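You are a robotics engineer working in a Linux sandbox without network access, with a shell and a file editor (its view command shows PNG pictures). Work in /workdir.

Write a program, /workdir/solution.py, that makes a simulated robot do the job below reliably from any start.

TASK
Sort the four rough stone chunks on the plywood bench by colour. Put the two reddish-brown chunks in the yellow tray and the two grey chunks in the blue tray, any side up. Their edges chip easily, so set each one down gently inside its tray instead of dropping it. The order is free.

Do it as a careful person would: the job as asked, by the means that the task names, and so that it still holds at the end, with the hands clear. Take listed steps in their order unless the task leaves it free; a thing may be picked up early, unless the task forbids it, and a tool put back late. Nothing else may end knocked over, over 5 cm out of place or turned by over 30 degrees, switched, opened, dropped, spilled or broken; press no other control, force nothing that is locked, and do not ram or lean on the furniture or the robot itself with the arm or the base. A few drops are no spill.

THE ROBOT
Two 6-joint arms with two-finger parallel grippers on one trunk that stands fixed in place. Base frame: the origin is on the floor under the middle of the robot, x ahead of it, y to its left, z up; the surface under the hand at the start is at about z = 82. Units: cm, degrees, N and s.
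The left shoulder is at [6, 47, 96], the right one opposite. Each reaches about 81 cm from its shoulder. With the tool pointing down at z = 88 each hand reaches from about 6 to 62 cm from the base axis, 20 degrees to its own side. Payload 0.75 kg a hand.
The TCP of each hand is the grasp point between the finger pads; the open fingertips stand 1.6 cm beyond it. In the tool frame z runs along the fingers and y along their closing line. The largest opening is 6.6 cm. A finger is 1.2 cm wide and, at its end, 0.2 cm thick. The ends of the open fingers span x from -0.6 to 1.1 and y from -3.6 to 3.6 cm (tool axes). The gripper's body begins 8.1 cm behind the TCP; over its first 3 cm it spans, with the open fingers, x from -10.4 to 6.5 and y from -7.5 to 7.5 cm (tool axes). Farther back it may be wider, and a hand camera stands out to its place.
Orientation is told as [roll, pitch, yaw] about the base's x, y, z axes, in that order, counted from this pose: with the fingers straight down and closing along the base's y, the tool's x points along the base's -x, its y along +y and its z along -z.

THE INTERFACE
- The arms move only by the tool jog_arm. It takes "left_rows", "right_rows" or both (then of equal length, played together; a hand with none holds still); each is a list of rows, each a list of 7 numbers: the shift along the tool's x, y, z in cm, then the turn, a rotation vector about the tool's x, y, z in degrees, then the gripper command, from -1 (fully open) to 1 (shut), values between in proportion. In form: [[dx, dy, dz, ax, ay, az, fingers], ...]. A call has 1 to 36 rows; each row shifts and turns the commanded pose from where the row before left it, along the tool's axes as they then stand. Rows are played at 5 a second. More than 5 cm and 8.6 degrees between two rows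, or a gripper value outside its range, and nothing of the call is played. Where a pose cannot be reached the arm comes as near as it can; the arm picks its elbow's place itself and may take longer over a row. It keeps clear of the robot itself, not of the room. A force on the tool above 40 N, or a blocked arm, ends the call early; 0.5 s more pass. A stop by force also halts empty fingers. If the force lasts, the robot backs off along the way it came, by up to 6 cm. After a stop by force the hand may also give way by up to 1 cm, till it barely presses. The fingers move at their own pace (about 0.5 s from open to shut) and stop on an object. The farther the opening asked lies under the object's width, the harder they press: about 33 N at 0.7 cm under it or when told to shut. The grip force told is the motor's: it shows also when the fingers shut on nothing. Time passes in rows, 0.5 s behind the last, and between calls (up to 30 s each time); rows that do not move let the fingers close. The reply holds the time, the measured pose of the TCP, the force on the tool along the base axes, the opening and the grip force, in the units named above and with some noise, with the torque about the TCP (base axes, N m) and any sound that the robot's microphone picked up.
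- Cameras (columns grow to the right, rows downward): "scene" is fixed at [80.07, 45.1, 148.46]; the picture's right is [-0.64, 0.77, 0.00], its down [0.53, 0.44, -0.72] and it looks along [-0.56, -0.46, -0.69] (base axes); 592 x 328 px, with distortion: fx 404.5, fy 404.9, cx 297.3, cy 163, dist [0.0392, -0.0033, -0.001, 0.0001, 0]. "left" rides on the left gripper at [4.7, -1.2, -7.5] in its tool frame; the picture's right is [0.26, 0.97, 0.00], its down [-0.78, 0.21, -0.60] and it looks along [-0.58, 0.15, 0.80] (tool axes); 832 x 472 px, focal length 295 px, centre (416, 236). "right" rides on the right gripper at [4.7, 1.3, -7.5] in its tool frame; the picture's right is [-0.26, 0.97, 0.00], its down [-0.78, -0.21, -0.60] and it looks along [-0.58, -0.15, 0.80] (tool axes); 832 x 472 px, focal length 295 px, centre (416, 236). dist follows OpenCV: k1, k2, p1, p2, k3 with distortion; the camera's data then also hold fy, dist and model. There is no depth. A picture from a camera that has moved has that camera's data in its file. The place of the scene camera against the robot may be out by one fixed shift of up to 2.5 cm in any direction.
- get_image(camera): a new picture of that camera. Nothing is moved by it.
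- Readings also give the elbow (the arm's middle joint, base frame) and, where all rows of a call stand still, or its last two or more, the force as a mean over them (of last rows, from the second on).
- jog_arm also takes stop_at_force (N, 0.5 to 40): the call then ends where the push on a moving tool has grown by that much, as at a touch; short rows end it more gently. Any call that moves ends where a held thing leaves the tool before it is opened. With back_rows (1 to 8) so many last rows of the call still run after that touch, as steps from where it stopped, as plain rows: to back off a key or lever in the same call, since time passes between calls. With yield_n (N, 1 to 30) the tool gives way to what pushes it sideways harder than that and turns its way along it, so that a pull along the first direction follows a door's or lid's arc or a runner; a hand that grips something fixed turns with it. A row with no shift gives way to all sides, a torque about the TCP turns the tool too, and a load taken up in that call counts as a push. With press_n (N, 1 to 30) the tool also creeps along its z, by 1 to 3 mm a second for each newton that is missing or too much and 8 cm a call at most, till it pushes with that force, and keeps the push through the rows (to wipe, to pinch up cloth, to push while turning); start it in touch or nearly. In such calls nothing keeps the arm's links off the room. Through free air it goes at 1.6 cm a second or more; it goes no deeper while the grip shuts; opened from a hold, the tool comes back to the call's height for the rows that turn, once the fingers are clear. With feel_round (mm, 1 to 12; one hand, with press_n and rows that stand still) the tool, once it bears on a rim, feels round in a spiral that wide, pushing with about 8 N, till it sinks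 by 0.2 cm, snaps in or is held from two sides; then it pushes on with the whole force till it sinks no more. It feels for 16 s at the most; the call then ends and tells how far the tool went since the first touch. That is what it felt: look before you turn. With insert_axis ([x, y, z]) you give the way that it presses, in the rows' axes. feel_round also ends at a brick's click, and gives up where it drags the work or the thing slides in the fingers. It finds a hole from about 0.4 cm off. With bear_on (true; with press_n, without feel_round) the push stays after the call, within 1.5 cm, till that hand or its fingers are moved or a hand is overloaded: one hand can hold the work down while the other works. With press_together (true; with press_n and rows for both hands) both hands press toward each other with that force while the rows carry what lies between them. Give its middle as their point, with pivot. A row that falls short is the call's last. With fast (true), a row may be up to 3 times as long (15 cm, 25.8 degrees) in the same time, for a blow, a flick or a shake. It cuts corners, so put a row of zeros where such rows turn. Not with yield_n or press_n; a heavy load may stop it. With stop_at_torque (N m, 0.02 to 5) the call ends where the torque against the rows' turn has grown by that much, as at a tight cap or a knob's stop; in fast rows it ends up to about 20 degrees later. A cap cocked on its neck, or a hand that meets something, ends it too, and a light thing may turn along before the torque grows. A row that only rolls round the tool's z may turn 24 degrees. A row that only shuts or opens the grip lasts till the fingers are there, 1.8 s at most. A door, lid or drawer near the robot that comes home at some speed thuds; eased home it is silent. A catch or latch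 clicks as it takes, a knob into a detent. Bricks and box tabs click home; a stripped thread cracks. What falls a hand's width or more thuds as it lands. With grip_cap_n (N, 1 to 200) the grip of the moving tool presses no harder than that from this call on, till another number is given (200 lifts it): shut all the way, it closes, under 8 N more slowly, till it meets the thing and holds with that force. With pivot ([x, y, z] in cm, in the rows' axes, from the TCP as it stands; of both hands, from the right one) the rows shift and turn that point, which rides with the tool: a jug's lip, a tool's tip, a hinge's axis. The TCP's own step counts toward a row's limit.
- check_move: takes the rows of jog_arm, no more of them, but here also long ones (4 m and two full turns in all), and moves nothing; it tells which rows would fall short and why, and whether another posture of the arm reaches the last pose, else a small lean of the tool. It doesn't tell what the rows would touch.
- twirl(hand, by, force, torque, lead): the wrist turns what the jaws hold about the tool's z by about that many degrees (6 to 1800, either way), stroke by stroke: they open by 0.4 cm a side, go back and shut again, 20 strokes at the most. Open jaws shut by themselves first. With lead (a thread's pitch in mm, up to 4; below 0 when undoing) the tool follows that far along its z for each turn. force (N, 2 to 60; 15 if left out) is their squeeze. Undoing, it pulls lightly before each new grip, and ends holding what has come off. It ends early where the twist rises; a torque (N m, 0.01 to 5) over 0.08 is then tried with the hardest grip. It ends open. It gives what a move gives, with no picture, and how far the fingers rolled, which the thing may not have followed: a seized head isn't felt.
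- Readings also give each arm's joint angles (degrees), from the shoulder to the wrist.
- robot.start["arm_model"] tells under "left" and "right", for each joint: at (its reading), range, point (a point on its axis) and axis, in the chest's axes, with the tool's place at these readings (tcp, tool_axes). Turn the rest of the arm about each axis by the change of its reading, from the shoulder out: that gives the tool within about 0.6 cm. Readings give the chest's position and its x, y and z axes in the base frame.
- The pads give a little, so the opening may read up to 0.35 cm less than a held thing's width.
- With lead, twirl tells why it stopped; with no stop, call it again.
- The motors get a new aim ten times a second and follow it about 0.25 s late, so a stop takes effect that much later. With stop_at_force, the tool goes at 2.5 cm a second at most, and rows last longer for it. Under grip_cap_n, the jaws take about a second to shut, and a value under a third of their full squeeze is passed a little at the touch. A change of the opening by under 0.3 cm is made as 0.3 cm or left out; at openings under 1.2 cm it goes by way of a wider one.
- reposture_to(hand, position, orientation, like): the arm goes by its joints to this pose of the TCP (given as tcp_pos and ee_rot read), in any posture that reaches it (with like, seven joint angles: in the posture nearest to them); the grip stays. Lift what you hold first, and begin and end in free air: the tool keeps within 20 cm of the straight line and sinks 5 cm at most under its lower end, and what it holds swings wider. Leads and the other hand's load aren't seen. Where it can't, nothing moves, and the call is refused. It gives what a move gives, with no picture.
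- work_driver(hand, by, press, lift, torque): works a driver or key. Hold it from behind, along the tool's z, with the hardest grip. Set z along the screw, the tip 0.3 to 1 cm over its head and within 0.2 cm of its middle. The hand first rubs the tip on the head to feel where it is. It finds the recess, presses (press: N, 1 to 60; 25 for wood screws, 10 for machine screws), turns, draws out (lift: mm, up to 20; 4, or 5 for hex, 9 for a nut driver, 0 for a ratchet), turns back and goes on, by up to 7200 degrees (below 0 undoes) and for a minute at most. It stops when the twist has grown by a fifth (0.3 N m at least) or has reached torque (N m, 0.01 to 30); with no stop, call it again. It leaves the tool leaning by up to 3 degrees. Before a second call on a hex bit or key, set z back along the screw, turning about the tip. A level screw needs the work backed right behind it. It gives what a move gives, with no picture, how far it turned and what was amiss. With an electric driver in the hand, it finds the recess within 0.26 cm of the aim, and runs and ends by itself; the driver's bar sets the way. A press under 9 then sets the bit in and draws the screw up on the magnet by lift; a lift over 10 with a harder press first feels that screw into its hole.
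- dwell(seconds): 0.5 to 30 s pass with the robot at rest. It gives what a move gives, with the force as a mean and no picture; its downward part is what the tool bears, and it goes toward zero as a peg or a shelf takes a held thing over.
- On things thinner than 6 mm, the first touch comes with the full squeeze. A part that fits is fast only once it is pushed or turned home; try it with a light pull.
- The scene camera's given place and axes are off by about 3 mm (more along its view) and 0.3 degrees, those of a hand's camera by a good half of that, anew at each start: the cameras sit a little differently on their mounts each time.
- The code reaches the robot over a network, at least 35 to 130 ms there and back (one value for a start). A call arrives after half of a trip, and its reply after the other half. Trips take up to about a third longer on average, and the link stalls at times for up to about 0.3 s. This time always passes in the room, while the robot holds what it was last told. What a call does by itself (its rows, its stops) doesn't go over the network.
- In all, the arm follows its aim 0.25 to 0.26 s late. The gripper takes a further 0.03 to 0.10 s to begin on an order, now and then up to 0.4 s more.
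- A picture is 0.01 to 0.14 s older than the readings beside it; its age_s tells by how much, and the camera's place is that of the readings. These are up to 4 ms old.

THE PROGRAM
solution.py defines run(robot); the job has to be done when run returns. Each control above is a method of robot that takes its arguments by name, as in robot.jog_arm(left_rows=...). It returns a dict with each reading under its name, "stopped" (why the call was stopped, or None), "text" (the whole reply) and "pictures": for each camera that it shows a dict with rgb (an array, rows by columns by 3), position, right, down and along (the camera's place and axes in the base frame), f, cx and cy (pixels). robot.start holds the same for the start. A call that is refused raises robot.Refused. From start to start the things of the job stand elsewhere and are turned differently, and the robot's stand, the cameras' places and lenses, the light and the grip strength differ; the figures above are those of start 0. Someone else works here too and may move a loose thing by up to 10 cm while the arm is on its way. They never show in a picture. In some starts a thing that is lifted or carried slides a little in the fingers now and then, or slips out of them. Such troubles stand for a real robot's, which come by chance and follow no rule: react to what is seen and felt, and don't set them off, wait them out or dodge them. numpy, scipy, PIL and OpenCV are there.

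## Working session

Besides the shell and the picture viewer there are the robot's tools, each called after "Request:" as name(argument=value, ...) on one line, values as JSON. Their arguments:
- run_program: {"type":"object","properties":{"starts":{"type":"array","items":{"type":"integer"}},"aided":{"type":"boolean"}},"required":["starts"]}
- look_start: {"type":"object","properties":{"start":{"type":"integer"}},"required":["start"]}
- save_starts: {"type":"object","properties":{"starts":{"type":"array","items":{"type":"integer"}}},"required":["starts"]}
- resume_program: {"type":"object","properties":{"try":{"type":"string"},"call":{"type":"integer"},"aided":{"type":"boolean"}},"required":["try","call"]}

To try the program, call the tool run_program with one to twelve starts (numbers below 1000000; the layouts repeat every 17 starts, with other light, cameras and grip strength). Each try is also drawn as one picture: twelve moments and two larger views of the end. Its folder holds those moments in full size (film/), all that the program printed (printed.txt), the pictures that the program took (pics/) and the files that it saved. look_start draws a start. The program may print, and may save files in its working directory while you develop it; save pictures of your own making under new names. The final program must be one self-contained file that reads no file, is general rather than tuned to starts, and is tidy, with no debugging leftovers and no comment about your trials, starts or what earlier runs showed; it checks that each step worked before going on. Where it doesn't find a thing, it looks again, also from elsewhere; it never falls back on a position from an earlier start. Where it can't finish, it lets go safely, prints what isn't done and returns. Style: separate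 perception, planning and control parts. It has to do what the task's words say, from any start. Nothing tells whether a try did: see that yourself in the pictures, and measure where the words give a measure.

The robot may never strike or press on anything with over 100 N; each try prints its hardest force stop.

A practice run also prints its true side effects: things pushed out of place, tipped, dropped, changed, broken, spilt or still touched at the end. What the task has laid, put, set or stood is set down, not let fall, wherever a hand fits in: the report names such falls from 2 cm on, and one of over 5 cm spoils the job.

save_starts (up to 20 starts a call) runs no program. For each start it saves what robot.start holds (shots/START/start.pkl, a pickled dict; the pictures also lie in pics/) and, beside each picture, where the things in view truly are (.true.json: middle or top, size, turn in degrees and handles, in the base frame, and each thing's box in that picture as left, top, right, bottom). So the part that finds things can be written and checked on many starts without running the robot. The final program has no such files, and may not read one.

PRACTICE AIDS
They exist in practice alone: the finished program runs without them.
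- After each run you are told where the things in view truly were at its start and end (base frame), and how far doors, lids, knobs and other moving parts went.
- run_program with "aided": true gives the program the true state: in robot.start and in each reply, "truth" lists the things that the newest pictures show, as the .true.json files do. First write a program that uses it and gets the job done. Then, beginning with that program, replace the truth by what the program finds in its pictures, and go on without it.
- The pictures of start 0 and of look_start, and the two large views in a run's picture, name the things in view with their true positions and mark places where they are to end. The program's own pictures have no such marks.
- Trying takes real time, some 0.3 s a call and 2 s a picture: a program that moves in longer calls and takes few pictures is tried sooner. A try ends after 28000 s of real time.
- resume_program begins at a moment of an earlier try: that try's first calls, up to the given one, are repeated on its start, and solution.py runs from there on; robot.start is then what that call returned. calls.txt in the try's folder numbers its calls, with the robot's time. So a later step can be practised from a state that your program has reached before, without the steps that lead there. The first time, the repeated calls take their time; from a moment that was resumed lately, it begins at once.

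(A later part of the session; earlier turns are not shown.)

```bash
cd /workdir && cat src/p0_head.py src/p3_plan.py
```

```text
"""Sort the stone chunks by colour: reddish-brown to the yellow tray, grey to the blue tray.

Perception  finds chunks, trays and clutter in the scene and hand pictures.
Planning    chooses the arm, the grasp and the place where a chunk is set down.
Control     moves the arms, feels for touch and checks every step.

Lengths are in cm, angles in degrees, places in the base frame unless told otherwise.
"""
import itertools
from contextlib import suppress
from dataclasses import dataclass, replace
from functools import partial

import cv2
import numpy as np
from scipy.optimize import least_squares
from scipy.spatial.transform import Rotation

TRAY_FOR = {"red": "yellow", "grey": "blue"}
CHUNKS_PER_TRAY = 2

BENCH_Z = 82.0
WORK_AREA = ((24.0, 66.0), (-58.0, 58.0))      # x and y ranges that are searched
CHUNK_HEIGHT = 3.1
CHUNK_Z = BENCH_Z + CHUNK_HEIGHT / 2
TRAY_SIZE = np.array([15.0, 11.0, 4.0])
TRAY_WALL = 0.4                                # also the thickness of its floor
RIM_Z = BENCH_Z + TRAY_SIZE[2]

MAX_GAP = 6.6
PAD = np.array([0.2, 0.0, 0.0])                # middle of the pads, tool frame
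# Cuts through a finger from its tip up: tool z, x from, x to, and inner and outer
# face measured outward from half the gap.
FINGER = np.array([[1.6, -0.25, 0.85, 0.0, 0.2],
                   [-0.4, -1.0, 1.4, 0.15, 1.25],
                   [-2.7, -1.9, 2.0, 0.35, 2.4],
                   [-3.9, -2.3, 2.6, 0.45, 2.6],
                   [-5.2, -2.4, 2.6, 0.55, 2.7],
                   [-8.1, -1.9, 1.9, 0.8, 2.7]])
# The underside of the gripper's body, tool frame.
BODY = np.array([[x, y, -8.1] for x, y in ((6.5, 4), (3, 7.5), (-4, 7.5), (-10.4, 4),
                                           (-10.4, -4), (-4, -7.5), (3, -7.5), (6.5, -4))])


# ========================================================================= geometry

def turn(axes, degrees):
    return Rotation.from_euler(axes, degrees, degrees=True).as_matrix()


def flat_turn(degrees):
    cos, sin = direction(degrees)
    return np.array([[cos, -sin], [sin, cos]])


def lean(angles):
    """The rotation by a rotation vector in degrees; its z may be left out."""
    return Rotation.from_rotvec(np.append(angles, 0.0)[:3], degrees=True).as_matrix()


def direction(degrees):
    return np.array([np.cos(np.radians(degrees)), np.sin(np.radians(degrees))])


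def distance(a, b):
    return np.linalg.norm(a - b, axis=-1)


def at_height(points, z):
    return np.concatenate([points, np.full(np.shape(points)[:-1] + (1,), z)], axis=-1)


def nearest_half_turn(angle, wanted):
    """The angle, give or take half turns, that is nearest to the wanted one."""
    return wanted + (angle - wanted + 90) % 180 - 90


def in_work_area(point):
    return all(low < value < high for value, (low, high) in zip(point, WORK_AREA))


def grid(xs, ys):
    return np.array(list(itertools.product(xs, ys)), float)


def bench_grid(spacing):
    return grid(*(np.arange(low, high, spacing) for low, high in WORK_AREA))


def convex_hull(points):
    return points[cv2.convexHull(points.astype(np.float32), returnPoints=False)[:, 0]]


def polygon_area(polygon):
    return cv2.contourArea(polygon.astype(np.float32))


def polygon_centre(polygon):
    moments = cv2.moments(polygon.astype(np.float32))
    return np.array([moments["m10"], moments["m01"]]) / moments["m00"]


def along_polygon(corners, spacing):
    """Points no farther than spacing apart round a closed polygon."""
    return np.vstack([np.linspace(a, b, int(distance(a, b) / spacing) + 1, endpoint=False)
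                      for a, b in zip(corners, np.roll(corners, -1, axis=0))])


def distance_outside(polygon, points):
    """Signed distance of points from a convex polygon; below zero inside."""
    edges = np.roll(polygon, -1, axis=0) - polygon
    normals = edges[:, ::-1] * [1, -1] / np.linalg.norm(edges, axis=1, keepdims=True).clip(1e-9)
    normals *= np.sign(np.sum((polygon - polygon.mean(axis=0)) * normals, axis=1, keepdims=True))
    return np.max(points @ normals.T - np.sum(polygon * normals, axis=1), axis=-1)


def finger_corners(gap, side):
    """Corners of one finger's cuts in the tool frame, [cut, corner, xyz]; side is +1 or -1."""
    return np.array([[[x, side * (gap / 2 + y), z] for x, y in
                      ((x0, inner), (x1, inner), (x1, outer), (x0, outer))]
                     for z, x0, x1, inner, outer in FINGER])


# ========================================================================= planning

FINGERS_DOWN = np.diag([-1.0, 1.0, -1.0])
MAX_TRAY_PITCH = 24.0        # a hand that leans more does not fit into a tray
MAX_PITCH = 45.0
MAX_SWING = 150.0            # how far the wrist may turn from the arm's own heading
RELEASE_OPENING = 1.1
REACH_MARGIN = 2.9           # nearer to full stretch, the joints' friction reads as an overload


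@dataclass(frozen=True)
class Pose:
    position: np.ndarray     # of the TCP
    yaw: float               # the heading in which the hand's camera looks
    tilt: np.ndarray         # rotation vector about the base's x and y, from fingers down

    @classmethod
    def of(cls, position, yaw, pitch=0.0, roll=0.0):
        """Pitch leans the fingers forward along the heading; roll raises one above the other."""
        return cls(np.array(position, float), yaw, flat_turn(yaw) @ [roll, -pitch])

    @property
    def axes(self):
        return lean(self.tilt) @ turn("z", self.yaw) @ FINGERS_DOWN

    def shifted(self, shift):
        return replace(self, position=self.position + shift)

    def raised_to(self, z):
        return replace(self, position=at_height(self.position[:2], z))

    def towards(self, other, share):
        return Pose(*(a + share * (b - a) for a, b in zip(vars(self).values(), vars(other).values())))

    def hand_points(self, gap):
        """Points on the fingers and under the body of a hand in this pose."""
        heights = np.arange(FINGER[0, 0], FINGER[-1, 0], -0.8)
        points = [along_polygon(BODY * [k, k, 1], 1.5) for k in (1.0, 0.7)]
        for side in (1, -1):
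            corners = finger_corners(gap, side).reshape(len(FINGER), -1)
            cuts = np.array([np.interp(-heights, -FINGER[:, 0], column) for column in corners.T]).T
            points += [along_polygon(cut.reshape(4, 3), 1.5) for cut in cuts]
        return self.position + np.vstack(points) @ self.axes.T


class Reach:
    """What one arm can reach: its wrist has to stay in a sphere round its shoulder."""

    def __init__(self, model, chest):
        shoulder, elbow, wrist = (chest + model["point"][joint] for joint in (1, 3, 5))
        self.shoulder = shoulder
        self.radius = distance(shoulder, elbow) + distance(elbow, wrist) - REACH_MARGIN
        self.hand_length = distance(wrist, chest + model["tcp"])

    def heading(self, point):
        return np.degrees(np.arctan2(*(point[:2] - self.shoulder[:2])[::-1]))

    def covers(self, pose):
        return distance(pose.position - self.hand_length * pose.axes[:, 2], self.shoulder) <= self.radius

    def leaned(self, pose, degrees):
        """The pose with the fingers leaning that much more away from the shoulder."""
        return replace(pose, tilt=pose.tilt + degrees * direction(self.heading(pose.position) - 90))

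    def lean_needed(self, pose):
        return next((degrees for degrees in range(60) if self.covers(self.leaned(pose, degrees))), 60)

    def fitted(self, pose):
        return self.leaned(pose, self.lean_needed(pose))

    def pitch_needed(self, point):
        """For a grasp on the bench at this x, y."""
        return self.lean_needed(Pose.of(at_height(point, CHUNK_Z), 0.0))


def viewpoint(reach, eye, pose, height, slope):
    """The pose, backed off to this height so that its position is seen between the fingers.

    The line of sight starts at eye (tool frame) and runs forward by slope for each cm down.
    """
    target = pose.position
    for _ in range(30):
        offset, sight = pose.axes @ (eye * [1, 0, 1]), pose.axes @ [-slope, 0, 1]
        pose = replace(pose, position=target - offset - sight * (target[2] - offset[2] - height) / sight[2])
        if reach.covers(pose):
            break
        pose = reach.leaned(pose, 2)
    return pose


def clearance(points, origin, trays, chunks):
    """For each point, the distance to the nearest tray wall or chunk; below zero beyond it, seen from origin."""
    flat, z = points[..., :2], points[..., 2]
    room = np.full(z.shape, 9.0)
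    for tray in trays:
        depth = tray.depth_inside(flat)
        to_wall = depth - TRAY_WALL if tray.depth_inside(origin) > 0 else -depth
        over = z - RIM_Z + 0.6
        room = np.minimum(room, np.where(over > 0, np.hypot(np.maximum(to_wall, 0), over), to_wall) - 0.1)
    for chunk in chunks:
        over = np.maximum(z - BENCH_Z - CHUNK_HEIGHT, 0)
        room = np.minimum(room, np.maximum(distance_outside(chunk.outline, flat), over - 0.5))
    return room


def crowding(room, weights=1.0):
    """A cost that grows as points get nearer than a safe margin to something."""
    closeness = weights * np.clip(1 - room / 1.3, 0, 2.5)
    return 3 * closeness.max() + 30 * closeness.mean()


def seen_crowding(points, view, clutter):
    """As crowding, for whatever the picture shows; low things are likelier than tall ones."""
    camera = view.camera()
    pixels = camera.project(points)
    room = np.where(sample(view.unsure, pixels), 1.2, sample(clutter, pixels) * camera.pixel_size(points))
    return crowding(room, np.interp(points[:, 2] - BENCH_Z, [2.0, 4.5, 7.0, 12.0], [1.0, 0.5, 0.2, 0.0]))


@dataclass
class Grasp:
    yaw: float
    pitch: float
    roll: float
    width: float             # of the chunk between the pads
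    opening: float
    shape: np.ndarray        # the chunk's outline with x along the hand's heading

    def pose(self, centre, yaw=None, floor=BENCH_Z):
        """The hand's pose round the chunk, its fingertips on the floor."""
        pose = Pose.of(at_height(centre, floor + CHUNK_HEIGHT / 2), self.yaw if yaw is None else yaw,
                       self.pitch, self.roll)
        axes = pose.axes
        pose = pose.shifted(-axes @ PAD)
        tips = pose.position + np.vstack([finger_corners(self.opening, side)[0] for side in (1, -1)]) @ axes.T
        return pose.shifted(axes[:, 2] * (floor - tips[:, 2].min()) / axes[2, 2])


def jaw_fit(shape):
    """For jaws that close along y: the outline's width there, and how slanted it meets them."""
    edge = along_polygon(shape, 0.1)
    back, front = (edge[np.abs(edge[:, 0] - x) < 0.3, 1] for x in (-0.7, 0.7))
    width = max(back.max(), front.max()) - min(back.min(), front.min())
    return width, (abs(back.max() - front.max()) + abs(back.min() - front.min())) / 1.4


def plan_grasp(reach, chunk, max_pitch, view, failed_yaws, trays, others):
    """The grasp with the best mix of narrow, square, upright, clear and untried; None if out of reach."""
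    clutter = None if any(tray.holds(chunk) for tray in trays) else view.clutter_distance(but=chunk)
    leans = sorted(itertools.product(np.arange(0, max_pitch + 1, 3), (0, -4, 4, -8, 8)),
                   key=lambda option: option[0] + 3 * abs(option[1]))
    options = []
    for swing in range(-120, 121, 6):
        yaw = reach.heading(chunk.centre) + swing
        centre = at_height(chunk.centre, CHUNK_Z + 0.5)
        pitch, roll = next((option for option in leans if reach.covers(Pose.of(centre, yaw, *option))), (None, None))
        if pitch is None:
            continue
        shape = chunk.shape @ flat_turn(yaw)
        width, slant = jaw_fit(shape)
        for spare in (2.3, 1.6, 1.1):
            grasp = Grasp(yaw, pitch, roll, width, min(width + spare, MAX_GAP), shape)
            points = grasp.pose(chunk.centre).hand_points(grasp.opening)
            cost = width + 1.5 * slant + (pitch + 3 * abs(roll)) / 12 + abs(swing) / 250
            cost += 1.2 * (2.3 - (grasp.opening - width)) + crowding(clearance(points, chunk.centre, trays, others))
            cost += 1.5 * sum(abs(nearest_half_turn(yaw - failed, 0)) < 20 for failed in failed_yaws)
            cost += 0 if clutter is None else seen_crowding(points, view, clutter)
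            options.append((cost, grasp))
    return min(options, key=lambda option: option[0])[1] if options else None


def plan_set_down(reach, tray, grasp, gap, others, last):
    """The place and heading in the tray with the most room; None if there is too little.

    Unless it is the last chunk for this tray, the tray's near end is left free.
    """
    along = np.arange(-4.4 if last or others else 3.2, 4.5, 0.2)
    spots = tray.centre + grid(along, np.arange(-2, 2.1, 0.25)) @ flat_turn(tray.yaw).T
    best = (-0.2, None)
    for swing in range(-90, 91, 10):
        if abs(tray.yaw + swing - reach.heading(tray.centre)) > MAX_SWING:
            continue
        pose = grasp.pose(np.zeros(2), tray.yaw + swing, BENCH_Z + TRAY_WALL)
        hand = pose.hand_points(gap + RELEASE_OPENING / 2)
        load = at_height(along_polygon(grasp.shape, 0.6) @ flat_turn(pose.yaw).T, CHUNK_Z)
        points = np.vstack([load, hand[hand[:, 2] < RIM_Z + 1]]) + at_height(spots, 0)[:, None]
        room = clearance(points, tray.centre, [tray], others)
        merit = -np.log(np.exp(-6 * room).sum(axis=1)) / 6 + 0.4         # a soft minimum of the room
        spot = spots[np.argmax(merit)]
        merit = merit.max() - abs(swing) / 300 - reach.lean_needed(pose.shifted(at_height(spot, 0))) / 25
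        if merit > best[0]:
            best = (merit, (spot, pose.yaw))
    return best[1]


def plan_stopover(carrier, owner, chunk, grasp, trays, others, bench, view=None):
    """A free place on the bench that one arm can bring the chunk to and the other take it from."""
    clutter = view and view.clutter_distance(but=chunk)
    ring = direction(np.arange(0, 360, 20)).T
    patch = np.vstack([at_height(radius * ring, CHUNK_Z) for radius in (1, 2.5, 4, 5.5)])
    options = []
    for spot in bench_grid(1.5):
        if distance_outside(bench, spot) > 0 or distance(spot, chunk.centre) > 35:
            continue
        pitch = owner.pitch_needed(spot)
        if pitch > MAX_TRAY_PITCH - 8 or any(tray.depth_inside(spot) > -3 for tray in trays):
            continue
        yaw = grasp.yaw + carrier.heading(spot) - carrier.heading(chunk.centre)
        pose = grasp.pose(spot, yaw)
        points = np.vstack([patch + at_height(spot, 0), pose.hand_points(grasp.opening)])
        cost = pitch / 14 + carrier.lean_needed(pose) / 5 + distance(spot, chunk.centre) / 40
        cost += max(distance_outside(bench, spot) + 3, 0) / 4
        cost += crowding(clearance(points, spot, trays, others))
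        cost += seen_crowding(points, view, clutter) if view else 0
        options.append((cost, (spot, yaw)))
    return min(options, key=lambda option: option[0])[1] if options else None
```

```bash
cd /workdir && cat src/p4_ctrl.py
```

```text
# ========================================================================== control

TRAVEL_Z = 93.5              # hand and load pass over everything near the chunks
OVER_RIM_Z = 91.0
DOWN = np.array([0.0, 0.0, -1.0])
GRIP_FORCE = 30
MIN_BORNE_LAG = 0.6          # a hand that rests on something stays this far above its command
MAX_FREE_LAG = 1.9           # in free air it is never so far above it
TOUCH_FORCE = 8.0            # friction alone reads as less than this upward force
MAX_STEPS = 120
MAX_FAILURES = 4             # at one place on the bench


class Trouble(Exception):
    """A step did not work as planned."""


class Arm:
    """One arm with its gripper and camera."""

    def __init__(self, robot, side):
        self.robot, self.side, self.reading = robot, side, robot.start
        self.partner = None                      # the other arm
        self.reach = Reach(robot.start["arm_model"][side], np.array(robot.start["chest position"]))
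        picture = robot.start["pictures"][side]
        self.tint = wood_tint(picture)
        self.aim = self.measured                 # the commanded pose
        self.opening = MAX_GAP                   # the commanded gap
        self.eye = (np.array(picture["position"]) - self.aim.position) @ self.aim.axes

    @property
    def measured(self):
        position = np.array(self.reading[f"{self.side}_tcp_pos"])
        rotation = turn("xyz", self.reading[f"{self.side}_ee_rot"])
        yaw = np.degrees(np.arctan2(rotation[1, 0] - rotation[0, 1], rotation[0, 0] + rotation[1, 1]))
        heading = self.reach.heading(position)
        tilt = Rotation.from_matrix(rotation @ turn("z", -yaw)).as_rotvec(degrees=True)[:2]
        return Pose(position, heading + (yaw - heading + 180) % 360 - 180, tilt)

    @property
    def height(self):
        return self.reading[f"{self.side}_tcp_pos"][2]

    @property
    def upward_force(self):
        return self.reading[f"{self.side}_ft_force"][2]

    @property
    def gap(self):
        return self.reading[f"{self.side}_finger_gap"]

    @property
    def holding(self):
        return self.opening == 0 and self.gap > 1.8

    def look(self):
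        picture = self.robot.get_image(camera=self.side)["pictures"][self.side]
        pose = self.measured
        return View(picture, self.tint, (pose.position, pose.axes, self.gap, self.holding))

    def look_at(self, target, yaw, height, slope):
        self.travel(viewpoint(self.reach, self.eye, Pose.of(target, yaw), height, slope))
        return self.look()

    def _jog(self, poses, **options):
        """Go through the poses, one row each; returns why the call was stopped, if it was."""
        held, rows = self.holding, []
        for before, after in zip([self.aim] + poses, poses):
            twist = Rotation.from_matrix(before.axes.T @ after.axes).as_rotvec(degrees=True)
            row = np.r_[(after.position - before.position) @ before.axes, twist, 1 - 2 * self.opening / MAX_GAP]
            rows.append(row.tolist())
        try:
            self.reading = self.robot.jog_arm(**{f"{self.side}_rows": rows}, **options)
        except self.robot.Refused as refusal:
            raise Trouble(f"a move of the {self.side} arm was refused: {refusal}") from refusal
        self.aim, self.partner.reading = poses[-1], self.reading
        if self.reading["stopped"]:              # a stop leaves both arms commanded where they are
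            self.aim, self.partner.aim = self.measured, self.partner.measured
        if held and not self.holding:
            raise Trouble("the chunk slipped out of the fingers")
        return self.reading["stopped"]

    def move(self, pose, step=3.0):
        """Go straight to the pose, leaning the hand as far as it takes to reach it."""
        start, pose = self.aim, self.reach.fitted(pose)
        turning = abs(pose.yaw - start.yaw) + distance(pose.tilt, start.tilt)
        count = int(max(distance(pose.position, start.position) / step, turning / 8)) + 1
        path = [start.towards(pose, k / count) for k in range(1, count + 1)] + [pose]
        for first in range(0, len(path), 36):
            stopped = self._jog(path[first:first + 36])
            if stopped:
                raise Trouble(f"the {self.side} arm was stopped: {stopped}")

    def rise(self, height=TRAVEL_Z):
        if self.aim.position[2] < height - 0.6:
            self.move(self.aim.raised_to(height), step=2.0)

    def travel(self, pose):
        self.rise()
        if not self.holding:
            self.opening = MAX_GAP
        self.move(pose)

    def park(self):
        position = self.reach.shoulder * [1, 0.9, 1] + [24, 0, 10]
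        if distance(self.aim.position, position) > 1:
            self.travel(Pose.of(position, 0.0))

    def set_gap(self, opening):
        self.opening = float(np.clip(opening, 0, MAX_GAP))
        self._jog([self.aim] * 2, grip_cap_n=GRIP_FORCE)

    def feel_down(self, pose, way, lowest):
        """Step along the way toward the pose till something bears the hand, or down to lowest.

        Friction in the joints blurs the force readings, so a touch is told by the hand ceasing
        to follow, and sooner where the force agrees. Returns whether there was one.
        """
        def on_way(z):
            return pose.shifted(way * (z - pose.position[2]) / way[2])

        pose = replace(pose, tilt=self.reach.fitted(on_way(self.aim.position[2])).tilt)
        pose = self.reach.fitted(pose)
        self.move(on_way(self.aim.position[2]), step=1.5)
        following, stalls = False, 0
        while self.height > lowest:
            before = self.height
            step = np.clip((before - pose.position[2] - 0.5) / 2, 0.25, 0.25 if stalls else 1.0)
            stopped = self._jog([on_way(self.aim.position[2] - step)])
            share, lag = (before - self.height) / step, self.height - self.aim.position[2]
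            following = following or share > 0.6
            stalls = stalls + 1 if following and share < 0.35 else 0
            stalled = stalls >= (2 if self.upward_force > TOUCH_FORCE else 4)
            if stopped or lag > (MIN_BORNE_LAG if stalled else MAX_FREE_LAG):
                self._jog([self.aim.shifted(-0.6 * way)])
                return True
        return False

    def let_go(self):
        """Open just enough to leave the chunk where it lies, and draw the fingers off it."""
        self.set_gap(self.gap + RELEASE_OPENING)
        self.rise()


class World:
    """What is known of the trays and the chunks."""

    def __init__(self):
        self.trays = {}                          # by the colour of the chunks that belong in them
        self.lost = set(TRAY_FOR)                # trays that have to be searched for
        self.located = set()                     # trays that a hand has seen from near
        self.checked = set()                     # trays looked into since the last grasp
        self.settled = {colour: [] for colour in TRAY_FOR}       # chunks set down in their tray
        self.loose = []                          # all other chunks
        self.on_bench = []                       # points known to lie over the bench
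        self.mirages = []                        # places where a close look found no chunk
        self.failures = []                       # place and heading of each grasp that failed

    def missing(self, colour):
        return CHUNKS_PER_TRAY - len(self.settled[colour])

    def done(self):
        return all(colour in self.checked and self.missing(colour) <= 0 for colour in TRAY_FOR)

    def chunks(self):
        return self.loose + [chunk for chunks in self.settled.values() for chunk in chunks]

    def obstacles(self, chunk):
        """The trays, and the chunks other than this one."""
        others = [other for other in self.chunks() if distance(other.centre, chunk.centre) > 3]
        return list(self.trays.values()), others

    def failed_yaws(self, chunk):
        return [yaw for place, yaw in self.failures if distance(chunk.centre, place) < 4]

    def is_settled(self, chunk):
        return any(distance(chunk.centre, other.centre) < 3.2 for other in self.settled[chunk.colour])

    def in_a_tray(self, chunk):
        return any(tray.holds(chunk) for tray in self.trays.values())

    def forget(self, chunk, radius=4.5):
        self.loose = [other for other in self.loose
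                      if other.colour != chunk.colour or distance(other.centre, chunk.centre) > radius]

    def remember(self, chunks):
        for chunk in chunks:
            self.forget(chunk)
        self.loose += [chunk for chunk in chunks if not self.is_settled(chunk)]

    def remember_tray(self, colour, tray):
        if colour in self.trays:
            self.settled[colour] = [self.trays[colour].carries(chunk, tray) for chunk in self.settled[colour]]
        self.trays[colour] = tray
        self.lost.discard(colour)

    def doubt_tray(self, colour):
        self.located.discard(colour)
        self.checked.discard(colour)


class Sorter:
    """Looks for trays and chunks and moves the chunks one by one."""

    def __init__(self, robot):
        self.robot, self.world = robot, World()
        self.arms = left, right = Arm(robot, "left"), Arm(robot, "right")
        left.partner, right.partner = right, left
        self.scene_tint = wood_tint(robot.start["pictures"]["scene"])

    def arm_at(self, point):
        return min(self.arms, key=lambda arm: distance(arm.reach.shoulder[:2], point))

    def use(self, arm):
        """Get every other arm out of the way."""
        for other in self.arms:
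            if other is not arm:
                other.park()
        return arm

    # ---- looking

    def scene_view(self):
        return View(self.robot.get_image(camera="scene")["pictures"]["scene"], self.scene_tint)

    def survey(self):
        """Take rough places of trays and chunks from the scene camera."""
        world = self.world
        self.use(None)
        view = self.scene_view()
        chunks = [chunk for chunk in view.chunks() if all(distance(chunk.centre, p) > 3 for p in world.mirages)]
        for colour in TRAY_FOR:
            fit = fit_tray([view], TRAY_FOR[colour])
            if fit:
                chunks = [chunk for chunk in chunks if fit.tray.depth_inside(chunk.centre) < 0]
                if colour in world.lost or distance(fit.tray.centre, world.trays[colour].centre) > 5:
                    world.remember_tray(colour, fit.tray)
                    world.doubt_tray(colour)
        for colour in TRAY_FOR:
            world.remember([chunk for chunk in chunks if chunk.colour == colour][:world.missing(colour)])

    def scan(self, point):
        """Look over one part of the bench with a hand."""
        world = self.world
        view = self.use(self.arm_at(point)).look_at(at_height(point, CHUNK_Z), 0.0, height=104, slope=0.35)
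        for colour in list(world.lost):
            fit = fit_tray([view], TRAY_FOR[colour])
            if fit:
                world.remember_tray(colour, fit.tray)
        world.remember([chunk for chunk in view.chunks() if not chunk.in_tray and distance(chunk.centre, point) < 22])

    def inspect_tray(self, colour):
        """Look into a tray with an empty hand: where it stands and what lies in it."""
        world = self.world
        for _ in range(3):
            tray = world.trays[colour]
            arm = self.use(self.arm_at(tray.centre))
            tray = replace(tray, yaw=nearest_half_turn(tray.yaw, arm.reach.heading(tray.centre)))
            view = arm.look_at(at_height(tray.centre, RIM_Z), tray.yaw, height=100, slope=0.42)
            fit = fit_tray([view], tray.colour, tray)
            if fit is None:
                world.lost.add(colour)
                world.doubt_tray(colour)
                raise Trouble(f"the {tray.colour} tray is not where it was")
            world.remember_tray(colour, fit.tray)
            if distance(fit.tray.centre, tray.centre) < 4 and abs(nearest_half_turn(fit.tray.yaw - tray.yaw, 0)) < 20:
                break
        chunks = [chunk for chunk in view.chunks(fit.camera) if fit.tray.depth_inside(chunk.centre) > -6]
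        world.settled[colour] = [chunk for chunk in chunks
                                 if chunk.colour == colour and fit.tray.holds(chunk) and world.is_settled(chunk)]
        world.loose = [chunk for chunk in world.loose if not fit.tray.holds(chunk)]
        world.remember(chunks)
        world.on_bench += list((fit.tray.corners() + 3 * fit.tray.centre) / 4)
        world.located.add(colour)
        world.checked.add(colour)

    def match(self, view, expected, radius, camera=None, sure=False):
        """The loose chunk of the expected one's colour that the view shows nearest to it."""
        world = self.world
        chunks = [chunk for chunk in view.chunks(camera, expected if sure else None)
                  if distance(chunk.centre, expected.centre) < 14]
        near = [chunk for chunk in chunks if chunk.colour == expected.colour and not world.is_settled(chunk)
                and distance(chunk.centre, expected.centre) < radius]
        found = min(near, key=lambda chunk: distance(chunk.centre, expected.centre), default=None)
        world.remember([chunk for chunk in chunks if chunk is found or chunk.whole and not chunk.in_tray])
        return found

    def find_chunk(self, arm, chunk):
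        """Look at a chunk from above and behind, so that what stands round it shows too."""
        world = self.world
        for _ in range(3):
            expected = chunk
            heading = arm.reach.heading(chunk.centre)
            view = arm.look_at(at_height(chunk.centre, CHUNK_Z), heading, height=98, slope=0.42)
            world.forget(expected, 0.1)
            chunk = self.match(view, expected, 12)
            if chunk and chunk.in_tray:
                colour = min(world.trays, key=lambda colour: distance(world.trays[colour].centre, chunk.centre))
                fit = fit_tray([view], TRAY_FOR[colour], world.trays[colour])
                if fit:
                    world.remember_tray(colour, fit.tray)
                    world.forget(chunk, 0.1)
                    chunk = self.match(view, expected, 12, fit.camera)
            if chunk is None:
                world.mirages.append(expected.centre)
                world.checked.clear()
                raise Trouble("no chunk lies where one was expected")
            if chunk.whole and distance(chunk.centre, expected.centre) < 4.5:
                break
        world.on_bench.append(chunk.centre)
        return view, chunk

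    def find_tray(self, arm, colour, grasp):
        """With a chunk in the hand only the tray's near end shows: see it from two heights."""
        for _ in range(6):
            views = []
            for height, slope in ((96.5, 0.14), (OVER_RIM_Z, 0.1)):
                tray = self.world.trays[colour]
                end = at_height(tray.centre - TRAY_SIZE[0] / 2 * direction(tray.yaw), RIM_Z)
                pose = viewpoint(arm.reach, arm.eye, Pose.of(end, tray.yaw, grasp.pitch, grasp.roll), height, slope)
                (arm.move if views else arm.travel)(pose)
                views.append(arm.look())
                fit = fit_tray(views, tray.colour, tray)
                if fit is None or fit.doubt > 2.5:
                    self.relocate_tray(arm, colour, fit)
                    break
                self.world.remember_tray(colour, fit.tray)
                if distance(fit.tray.centre, tray.centre) > 3:
                    break
            else:
                return views, fit
        raise Trouble(f"the {TRAY_FOR[colour]} tray was not found")

    def relocate_tray(self, arm, colour, fit):
        """The tray's end did not show: look again from higher up and with the scene camera."""
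        tray = self.world.trays[colour]
        if fit is None:
            arm.rise(104)
            fit = fit_tray([arm.look()], tray.colour, tray) or fit_tray([self.scene_view()], tray.colour, tray)
        if fit:
            back = 4 * (fit.doubt > 2.5) * direction(fit.tray.yaw)
            self.world.remember_tray(colour, replace(fit.tray, centre=fit.tray.centre - back))

    def find_stopover(self, arm, owner, chunk, grasp):
        """Choose a free place on the bench, look at it, and choose again by what is seen."""
        plan = partial(plan_stopover, arm.reach, owner.reach, chunk, grasp, *self.world.obstacles(chunk),
                       convex_hull(np.array(self.world.on_bench)))
        place = plan()
        if place is None:
            raise Trouble("no place on the bench lies within reach of both hands")
        return plan(arm.look_at(at_height(place[0], CHUNK_Z), arm.reach.heading(place[0]), height=102, slope=0.35))

    # ---- taking

    def line_up(self, arm, chunk, grasp, floor):
        """Close in on the chunk along the fingers' line; returns it, the grasping pose and the way."""
        sightings = []
        for above in (14.5, 7.2):
            attitude = Pose.of(at_height(chunk.centre, floor + CHUNK_HEIGHT / 2), grasp.yaw, grasp.pitch, grasp.roll)
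            arm.move(viewpoint(arm.reach, PAD, attitude, floor + above, slope=0.0))
            view = arm.look()
            chunk = self.match(view, chunk, 3.0, sure=True)
            if chunk is None:
                raise Trouble("the chunk is no longer where it was")
            sightings.append((view, chunk))
        found = triangulate(sightings)
        if found is None:
            raise Trouble("the chunk has moved between two looks")
        skew, centre = found
        pose = grasp.pose(centre, floor=floor)
        return replace(chunk, centre=centre), replace(pose, tilt=pose.tilt - skew), pose.axes[:, 2]

    def pick(self, arm, chunk, grasp):
        """Grasp the chunk; returns the TCP's height over the floor that it lies on."""
        floor = BENCH_Z + TRAY_WALL * self.world.in_a_tray(chunk)
        chunk, pose, way = self.line_up(arm, chunk, grasp, floor)
        self.world.checked.clear()
        arm.opening = grasp.opening
        arm.feel_down(pose, way, lowest=pose.position[2] + 0.45)
        if arm.height > pose.position[2] + 1.1:
            raise Trouble("a finger came down on something")
        if not arm.look().stone_between_fingers(chunk.colour):
            raise Trouble("the chunk is not between the fingers")
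        arm.set_gap(0)
        if not arm.holding or arm.gap < grasp.width - 1.5:
            arm.set_gap(grasp.opening)
            raise Trouble("the fingers did not close on the chunk")
        self.world.forget(chunk, 3.0)
        return arm.height - floor

    def lift(self, arm, chunk):
        """Lift the chunk; near the bench's front edge, bring it in over the bench on the way up."""
        inward = min(np.mean(self.world.on_bench, axis=0)[0] - chunk.centre[0], 5.0)
        if inward > 1 and not self.world.in_a_tray(chunk):
            arm.rise(RIM_Z + CHUNK_HEIGHT)
            arm.move(arm.aim.raised_to(TRAVEL_Z).shifted([inward, 0, 0]), step=2.0)
        arm.rise()

    # ---- setting down

    def lower(self, arm, pose):
        """Lower the held chunk until it rests, at about this pose."""
        if not arm.feel_down(pose, DOWN, lowest=pose.position[2] - 1.8):
            raise Trouble("nothing was felt where the chunk should come to rest")
        if arm.height > pose.position[2] + 1.6:
            raise Trouble("the chunk came down on something")

    def put_in_tray(self, arm, chunk, grasp, grip_height):
        world, colour = self.world, chunk.colour
        views, fit = self.find_tray(arm, colour, grasp)
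        for _ in range(3):
            inside = [other for other in world.chunks() if fit.tray.depth_inside(other.centre) > 0]
            place = plan_set_down(arm.reach, fit.tray, grasp, arm.gap, inside, last=world.missing(colour) == 1)
            if place is None:
                world.loose, world.settled[colour] = world.loose + world.settled[colour], []
                raise Trouble("what lies in the tray leaves no room")
            pose = grasp.pose(*place)
            pose = replace(pose, tilt=pose.tilt - fit.skew[:2])
            if distance(pose.position[:2], arm.measured.position[:2]) < 1.5:
                break
            arm.move(pose.raised_to(OVER_RIM_Z))
            views.append(arm.look())
            fit = fit_tray(views, fit.tray.colour, fit.tray)
            if fit is None:
                raise Trouble("the tray has moved")
            world.remember_tray(colour, fit.tray)
        self.lower(arm, pose.raised_to(BENCH_Z + TRAY_WALL + grip_height))
        fit = fit_tray([arm.look()], fit.tray.colour, fit.tray)
        if fit is None or fit.tray.depth_inside(place[0]) < 1.5:
            raise Trouble("the tray is not round the chunk")
        arm.let_go()
        world.settled[colour].append(replace(chunk, centre=place[0], shape=grasp.shape @ flat_turn(place[1]).T))

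    def put_on_bench(self, arm, chunk, grasp, grip_height, spot, yaw):
        pose = grasp.pose(spot, yaw)
        arm.travel(pose.raised_to(TRAVEL_Z))
        arm.move(pose.raised_to(OVER_RIM_Z))
        self.lower(arm, pose.raised_to(BENCH_Z + grip_height))
        arm.let_go()

    @staticmethod
    def unload(arm, steps):
        """Try the steps in turn till the hand is empty; if all fail, let go only where the chunk rests."""
        for step in steps:
            try:
                step()
            except Trouble as trouble:
                print(trouble)
            if not arm.holding:
                return
        with suppress(Trouble):
            arm.feel_down(arm.aim.raised_to(CHUNK_Z), DOWN, lowest=BENCH_Z)
        arm.let_go()

    # ---- the job

    def owner(self, chunk):
        return self.arm_at(self.world.trays[chunk.colour].centre)

    def is_handy(self, chunk):
        """Whether the tray's arm can grasp the chunk upright enough to set it into the tray."""
        return self.owner(chunk).reach.pitch_needed(chunk.centre) <= MAX_TRAY_PITCH - 3

    def carrier(self, chunk):
        """The arm that is to take the chunk."""
        return self.owner(chunk) if self.is_handy(chunk) else self.arm_at(chunk.centre)

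    def next_chunk(self):
        """The loose chunk that is easiest to bring to its tray."""
        world = self.world

        def effort(chunk):
            pitch = self.owner(chunk).reach.pitch_needed(chunk.centre)
            return len(world.failed_yaws(chunk)), not world.in_a_tray(chunk), pitch // 8, chunk.colour, pitch

        wanted = [chunk for chunk in world.loose if chunk.colour not in world.lost and world.missing(chunk.colour) > 0]
        return min((chunk for chunk in wanted if effort(chunk)[0] < MAX_FAILURES), key=effort, default=None)

    def move_chunk(self, chunk):
        """Bring a chunk into its tray or, if it lies too far for that, nearer to the tray's arm."""
        world = self.world
        arm = self.use(self.carrier(chunk))
        view, chunk = self.find_chunk(arm, chunk)
        if self.carrier(chunk) is not arm:       # change arms once only: they may never agree on its place
            arm = self.use(self.carrier(chunk))
            view, chunk = self.find_chunk(arm, chunk)
        direct = arm is self.owner(chunk) and self.is_handy(chunk)
        grasp = plan_grasp(arm.reach, chunk, MAX_TRAY_PITCH if direct else MAX_PITCH, view,
                           world.failed_yaws(chunk), *world.obstacles(chunk))
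        world.failures.append((chunk.centre, grasp.yaw if grasp else 0.0))
        if grasp is None:
            raise Trouble("the chunk is out of reach")
        stopover = None if direct else self.find_stopover(arm, self.owner(chunk), chunk, grasp)
        load = arm, chunk, grasp, self.pick(arm, chunk, grasp)
        world.failures.pop()

        deliver = partial(self.put_in_tray, *load) if direct else partial(self.put_on_bench, *load, *stopover)
        spots = np.linspace(chunk.centre, np.mean(world.on_bench, axis=0), 4)
        put_back = [partial(self.put_on_bench, *load, spot, grasp.yaw) for spot in spots]
        self.unload(arm, [partial(self.lift, arm, chunk), deliver, deliver] + put_back)
        world.remember([replace(chunk, centre=arm.measured.position[:2])])
        if direct:
            world.located.discard(chunk.colour)

    def sort(self):
        """Check trays, move chunks and search for what is missing, till nothing is left to do."""
        world = self.world
        lookouts = grid((42, 54, 33), (8, -8, 24, -24, 42, -42))
        searches = [self.survey] + [partial(self.scan, point) for point in lookouts]
        untried = 2 * searches
        for _ in range(MAX_STEPS):
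            chunk = self.next_chunk()
            due = sorted(set(TRAY_FOR) - world.lost - (world.located if chunk else world.checked))
            try:
                if due:
                    self.inspect_tray(min(due, key=lambda colour: colour in world.located))
                elif chunk:
                    self.move_chunk(chunk)
                    untried = 2 * searches
                elif untried and not world.done():
                    untried.pop(0)()
                else:
                    return
            except Trouble as trouble:
                print(trouble)


def run(robot):
    sorter = Sorter(robot)
    sorter.sort()
    try:
        sorter.use(None)
    except Trouble as trouble:
        print(trouble)
    for colour, tray in TRAY_FOR.items():
        count = len(sorter.world.settled[colour])
        outcome = "Done" if count >= CHUNKS_PER_TRAY and colour in sorter.world.checked else "Not done"
        print(f"{outcome}: {count} of {CHUNKS_PER_TRAY} {colour} chunks are known to lie in the {tray} tray.")
```

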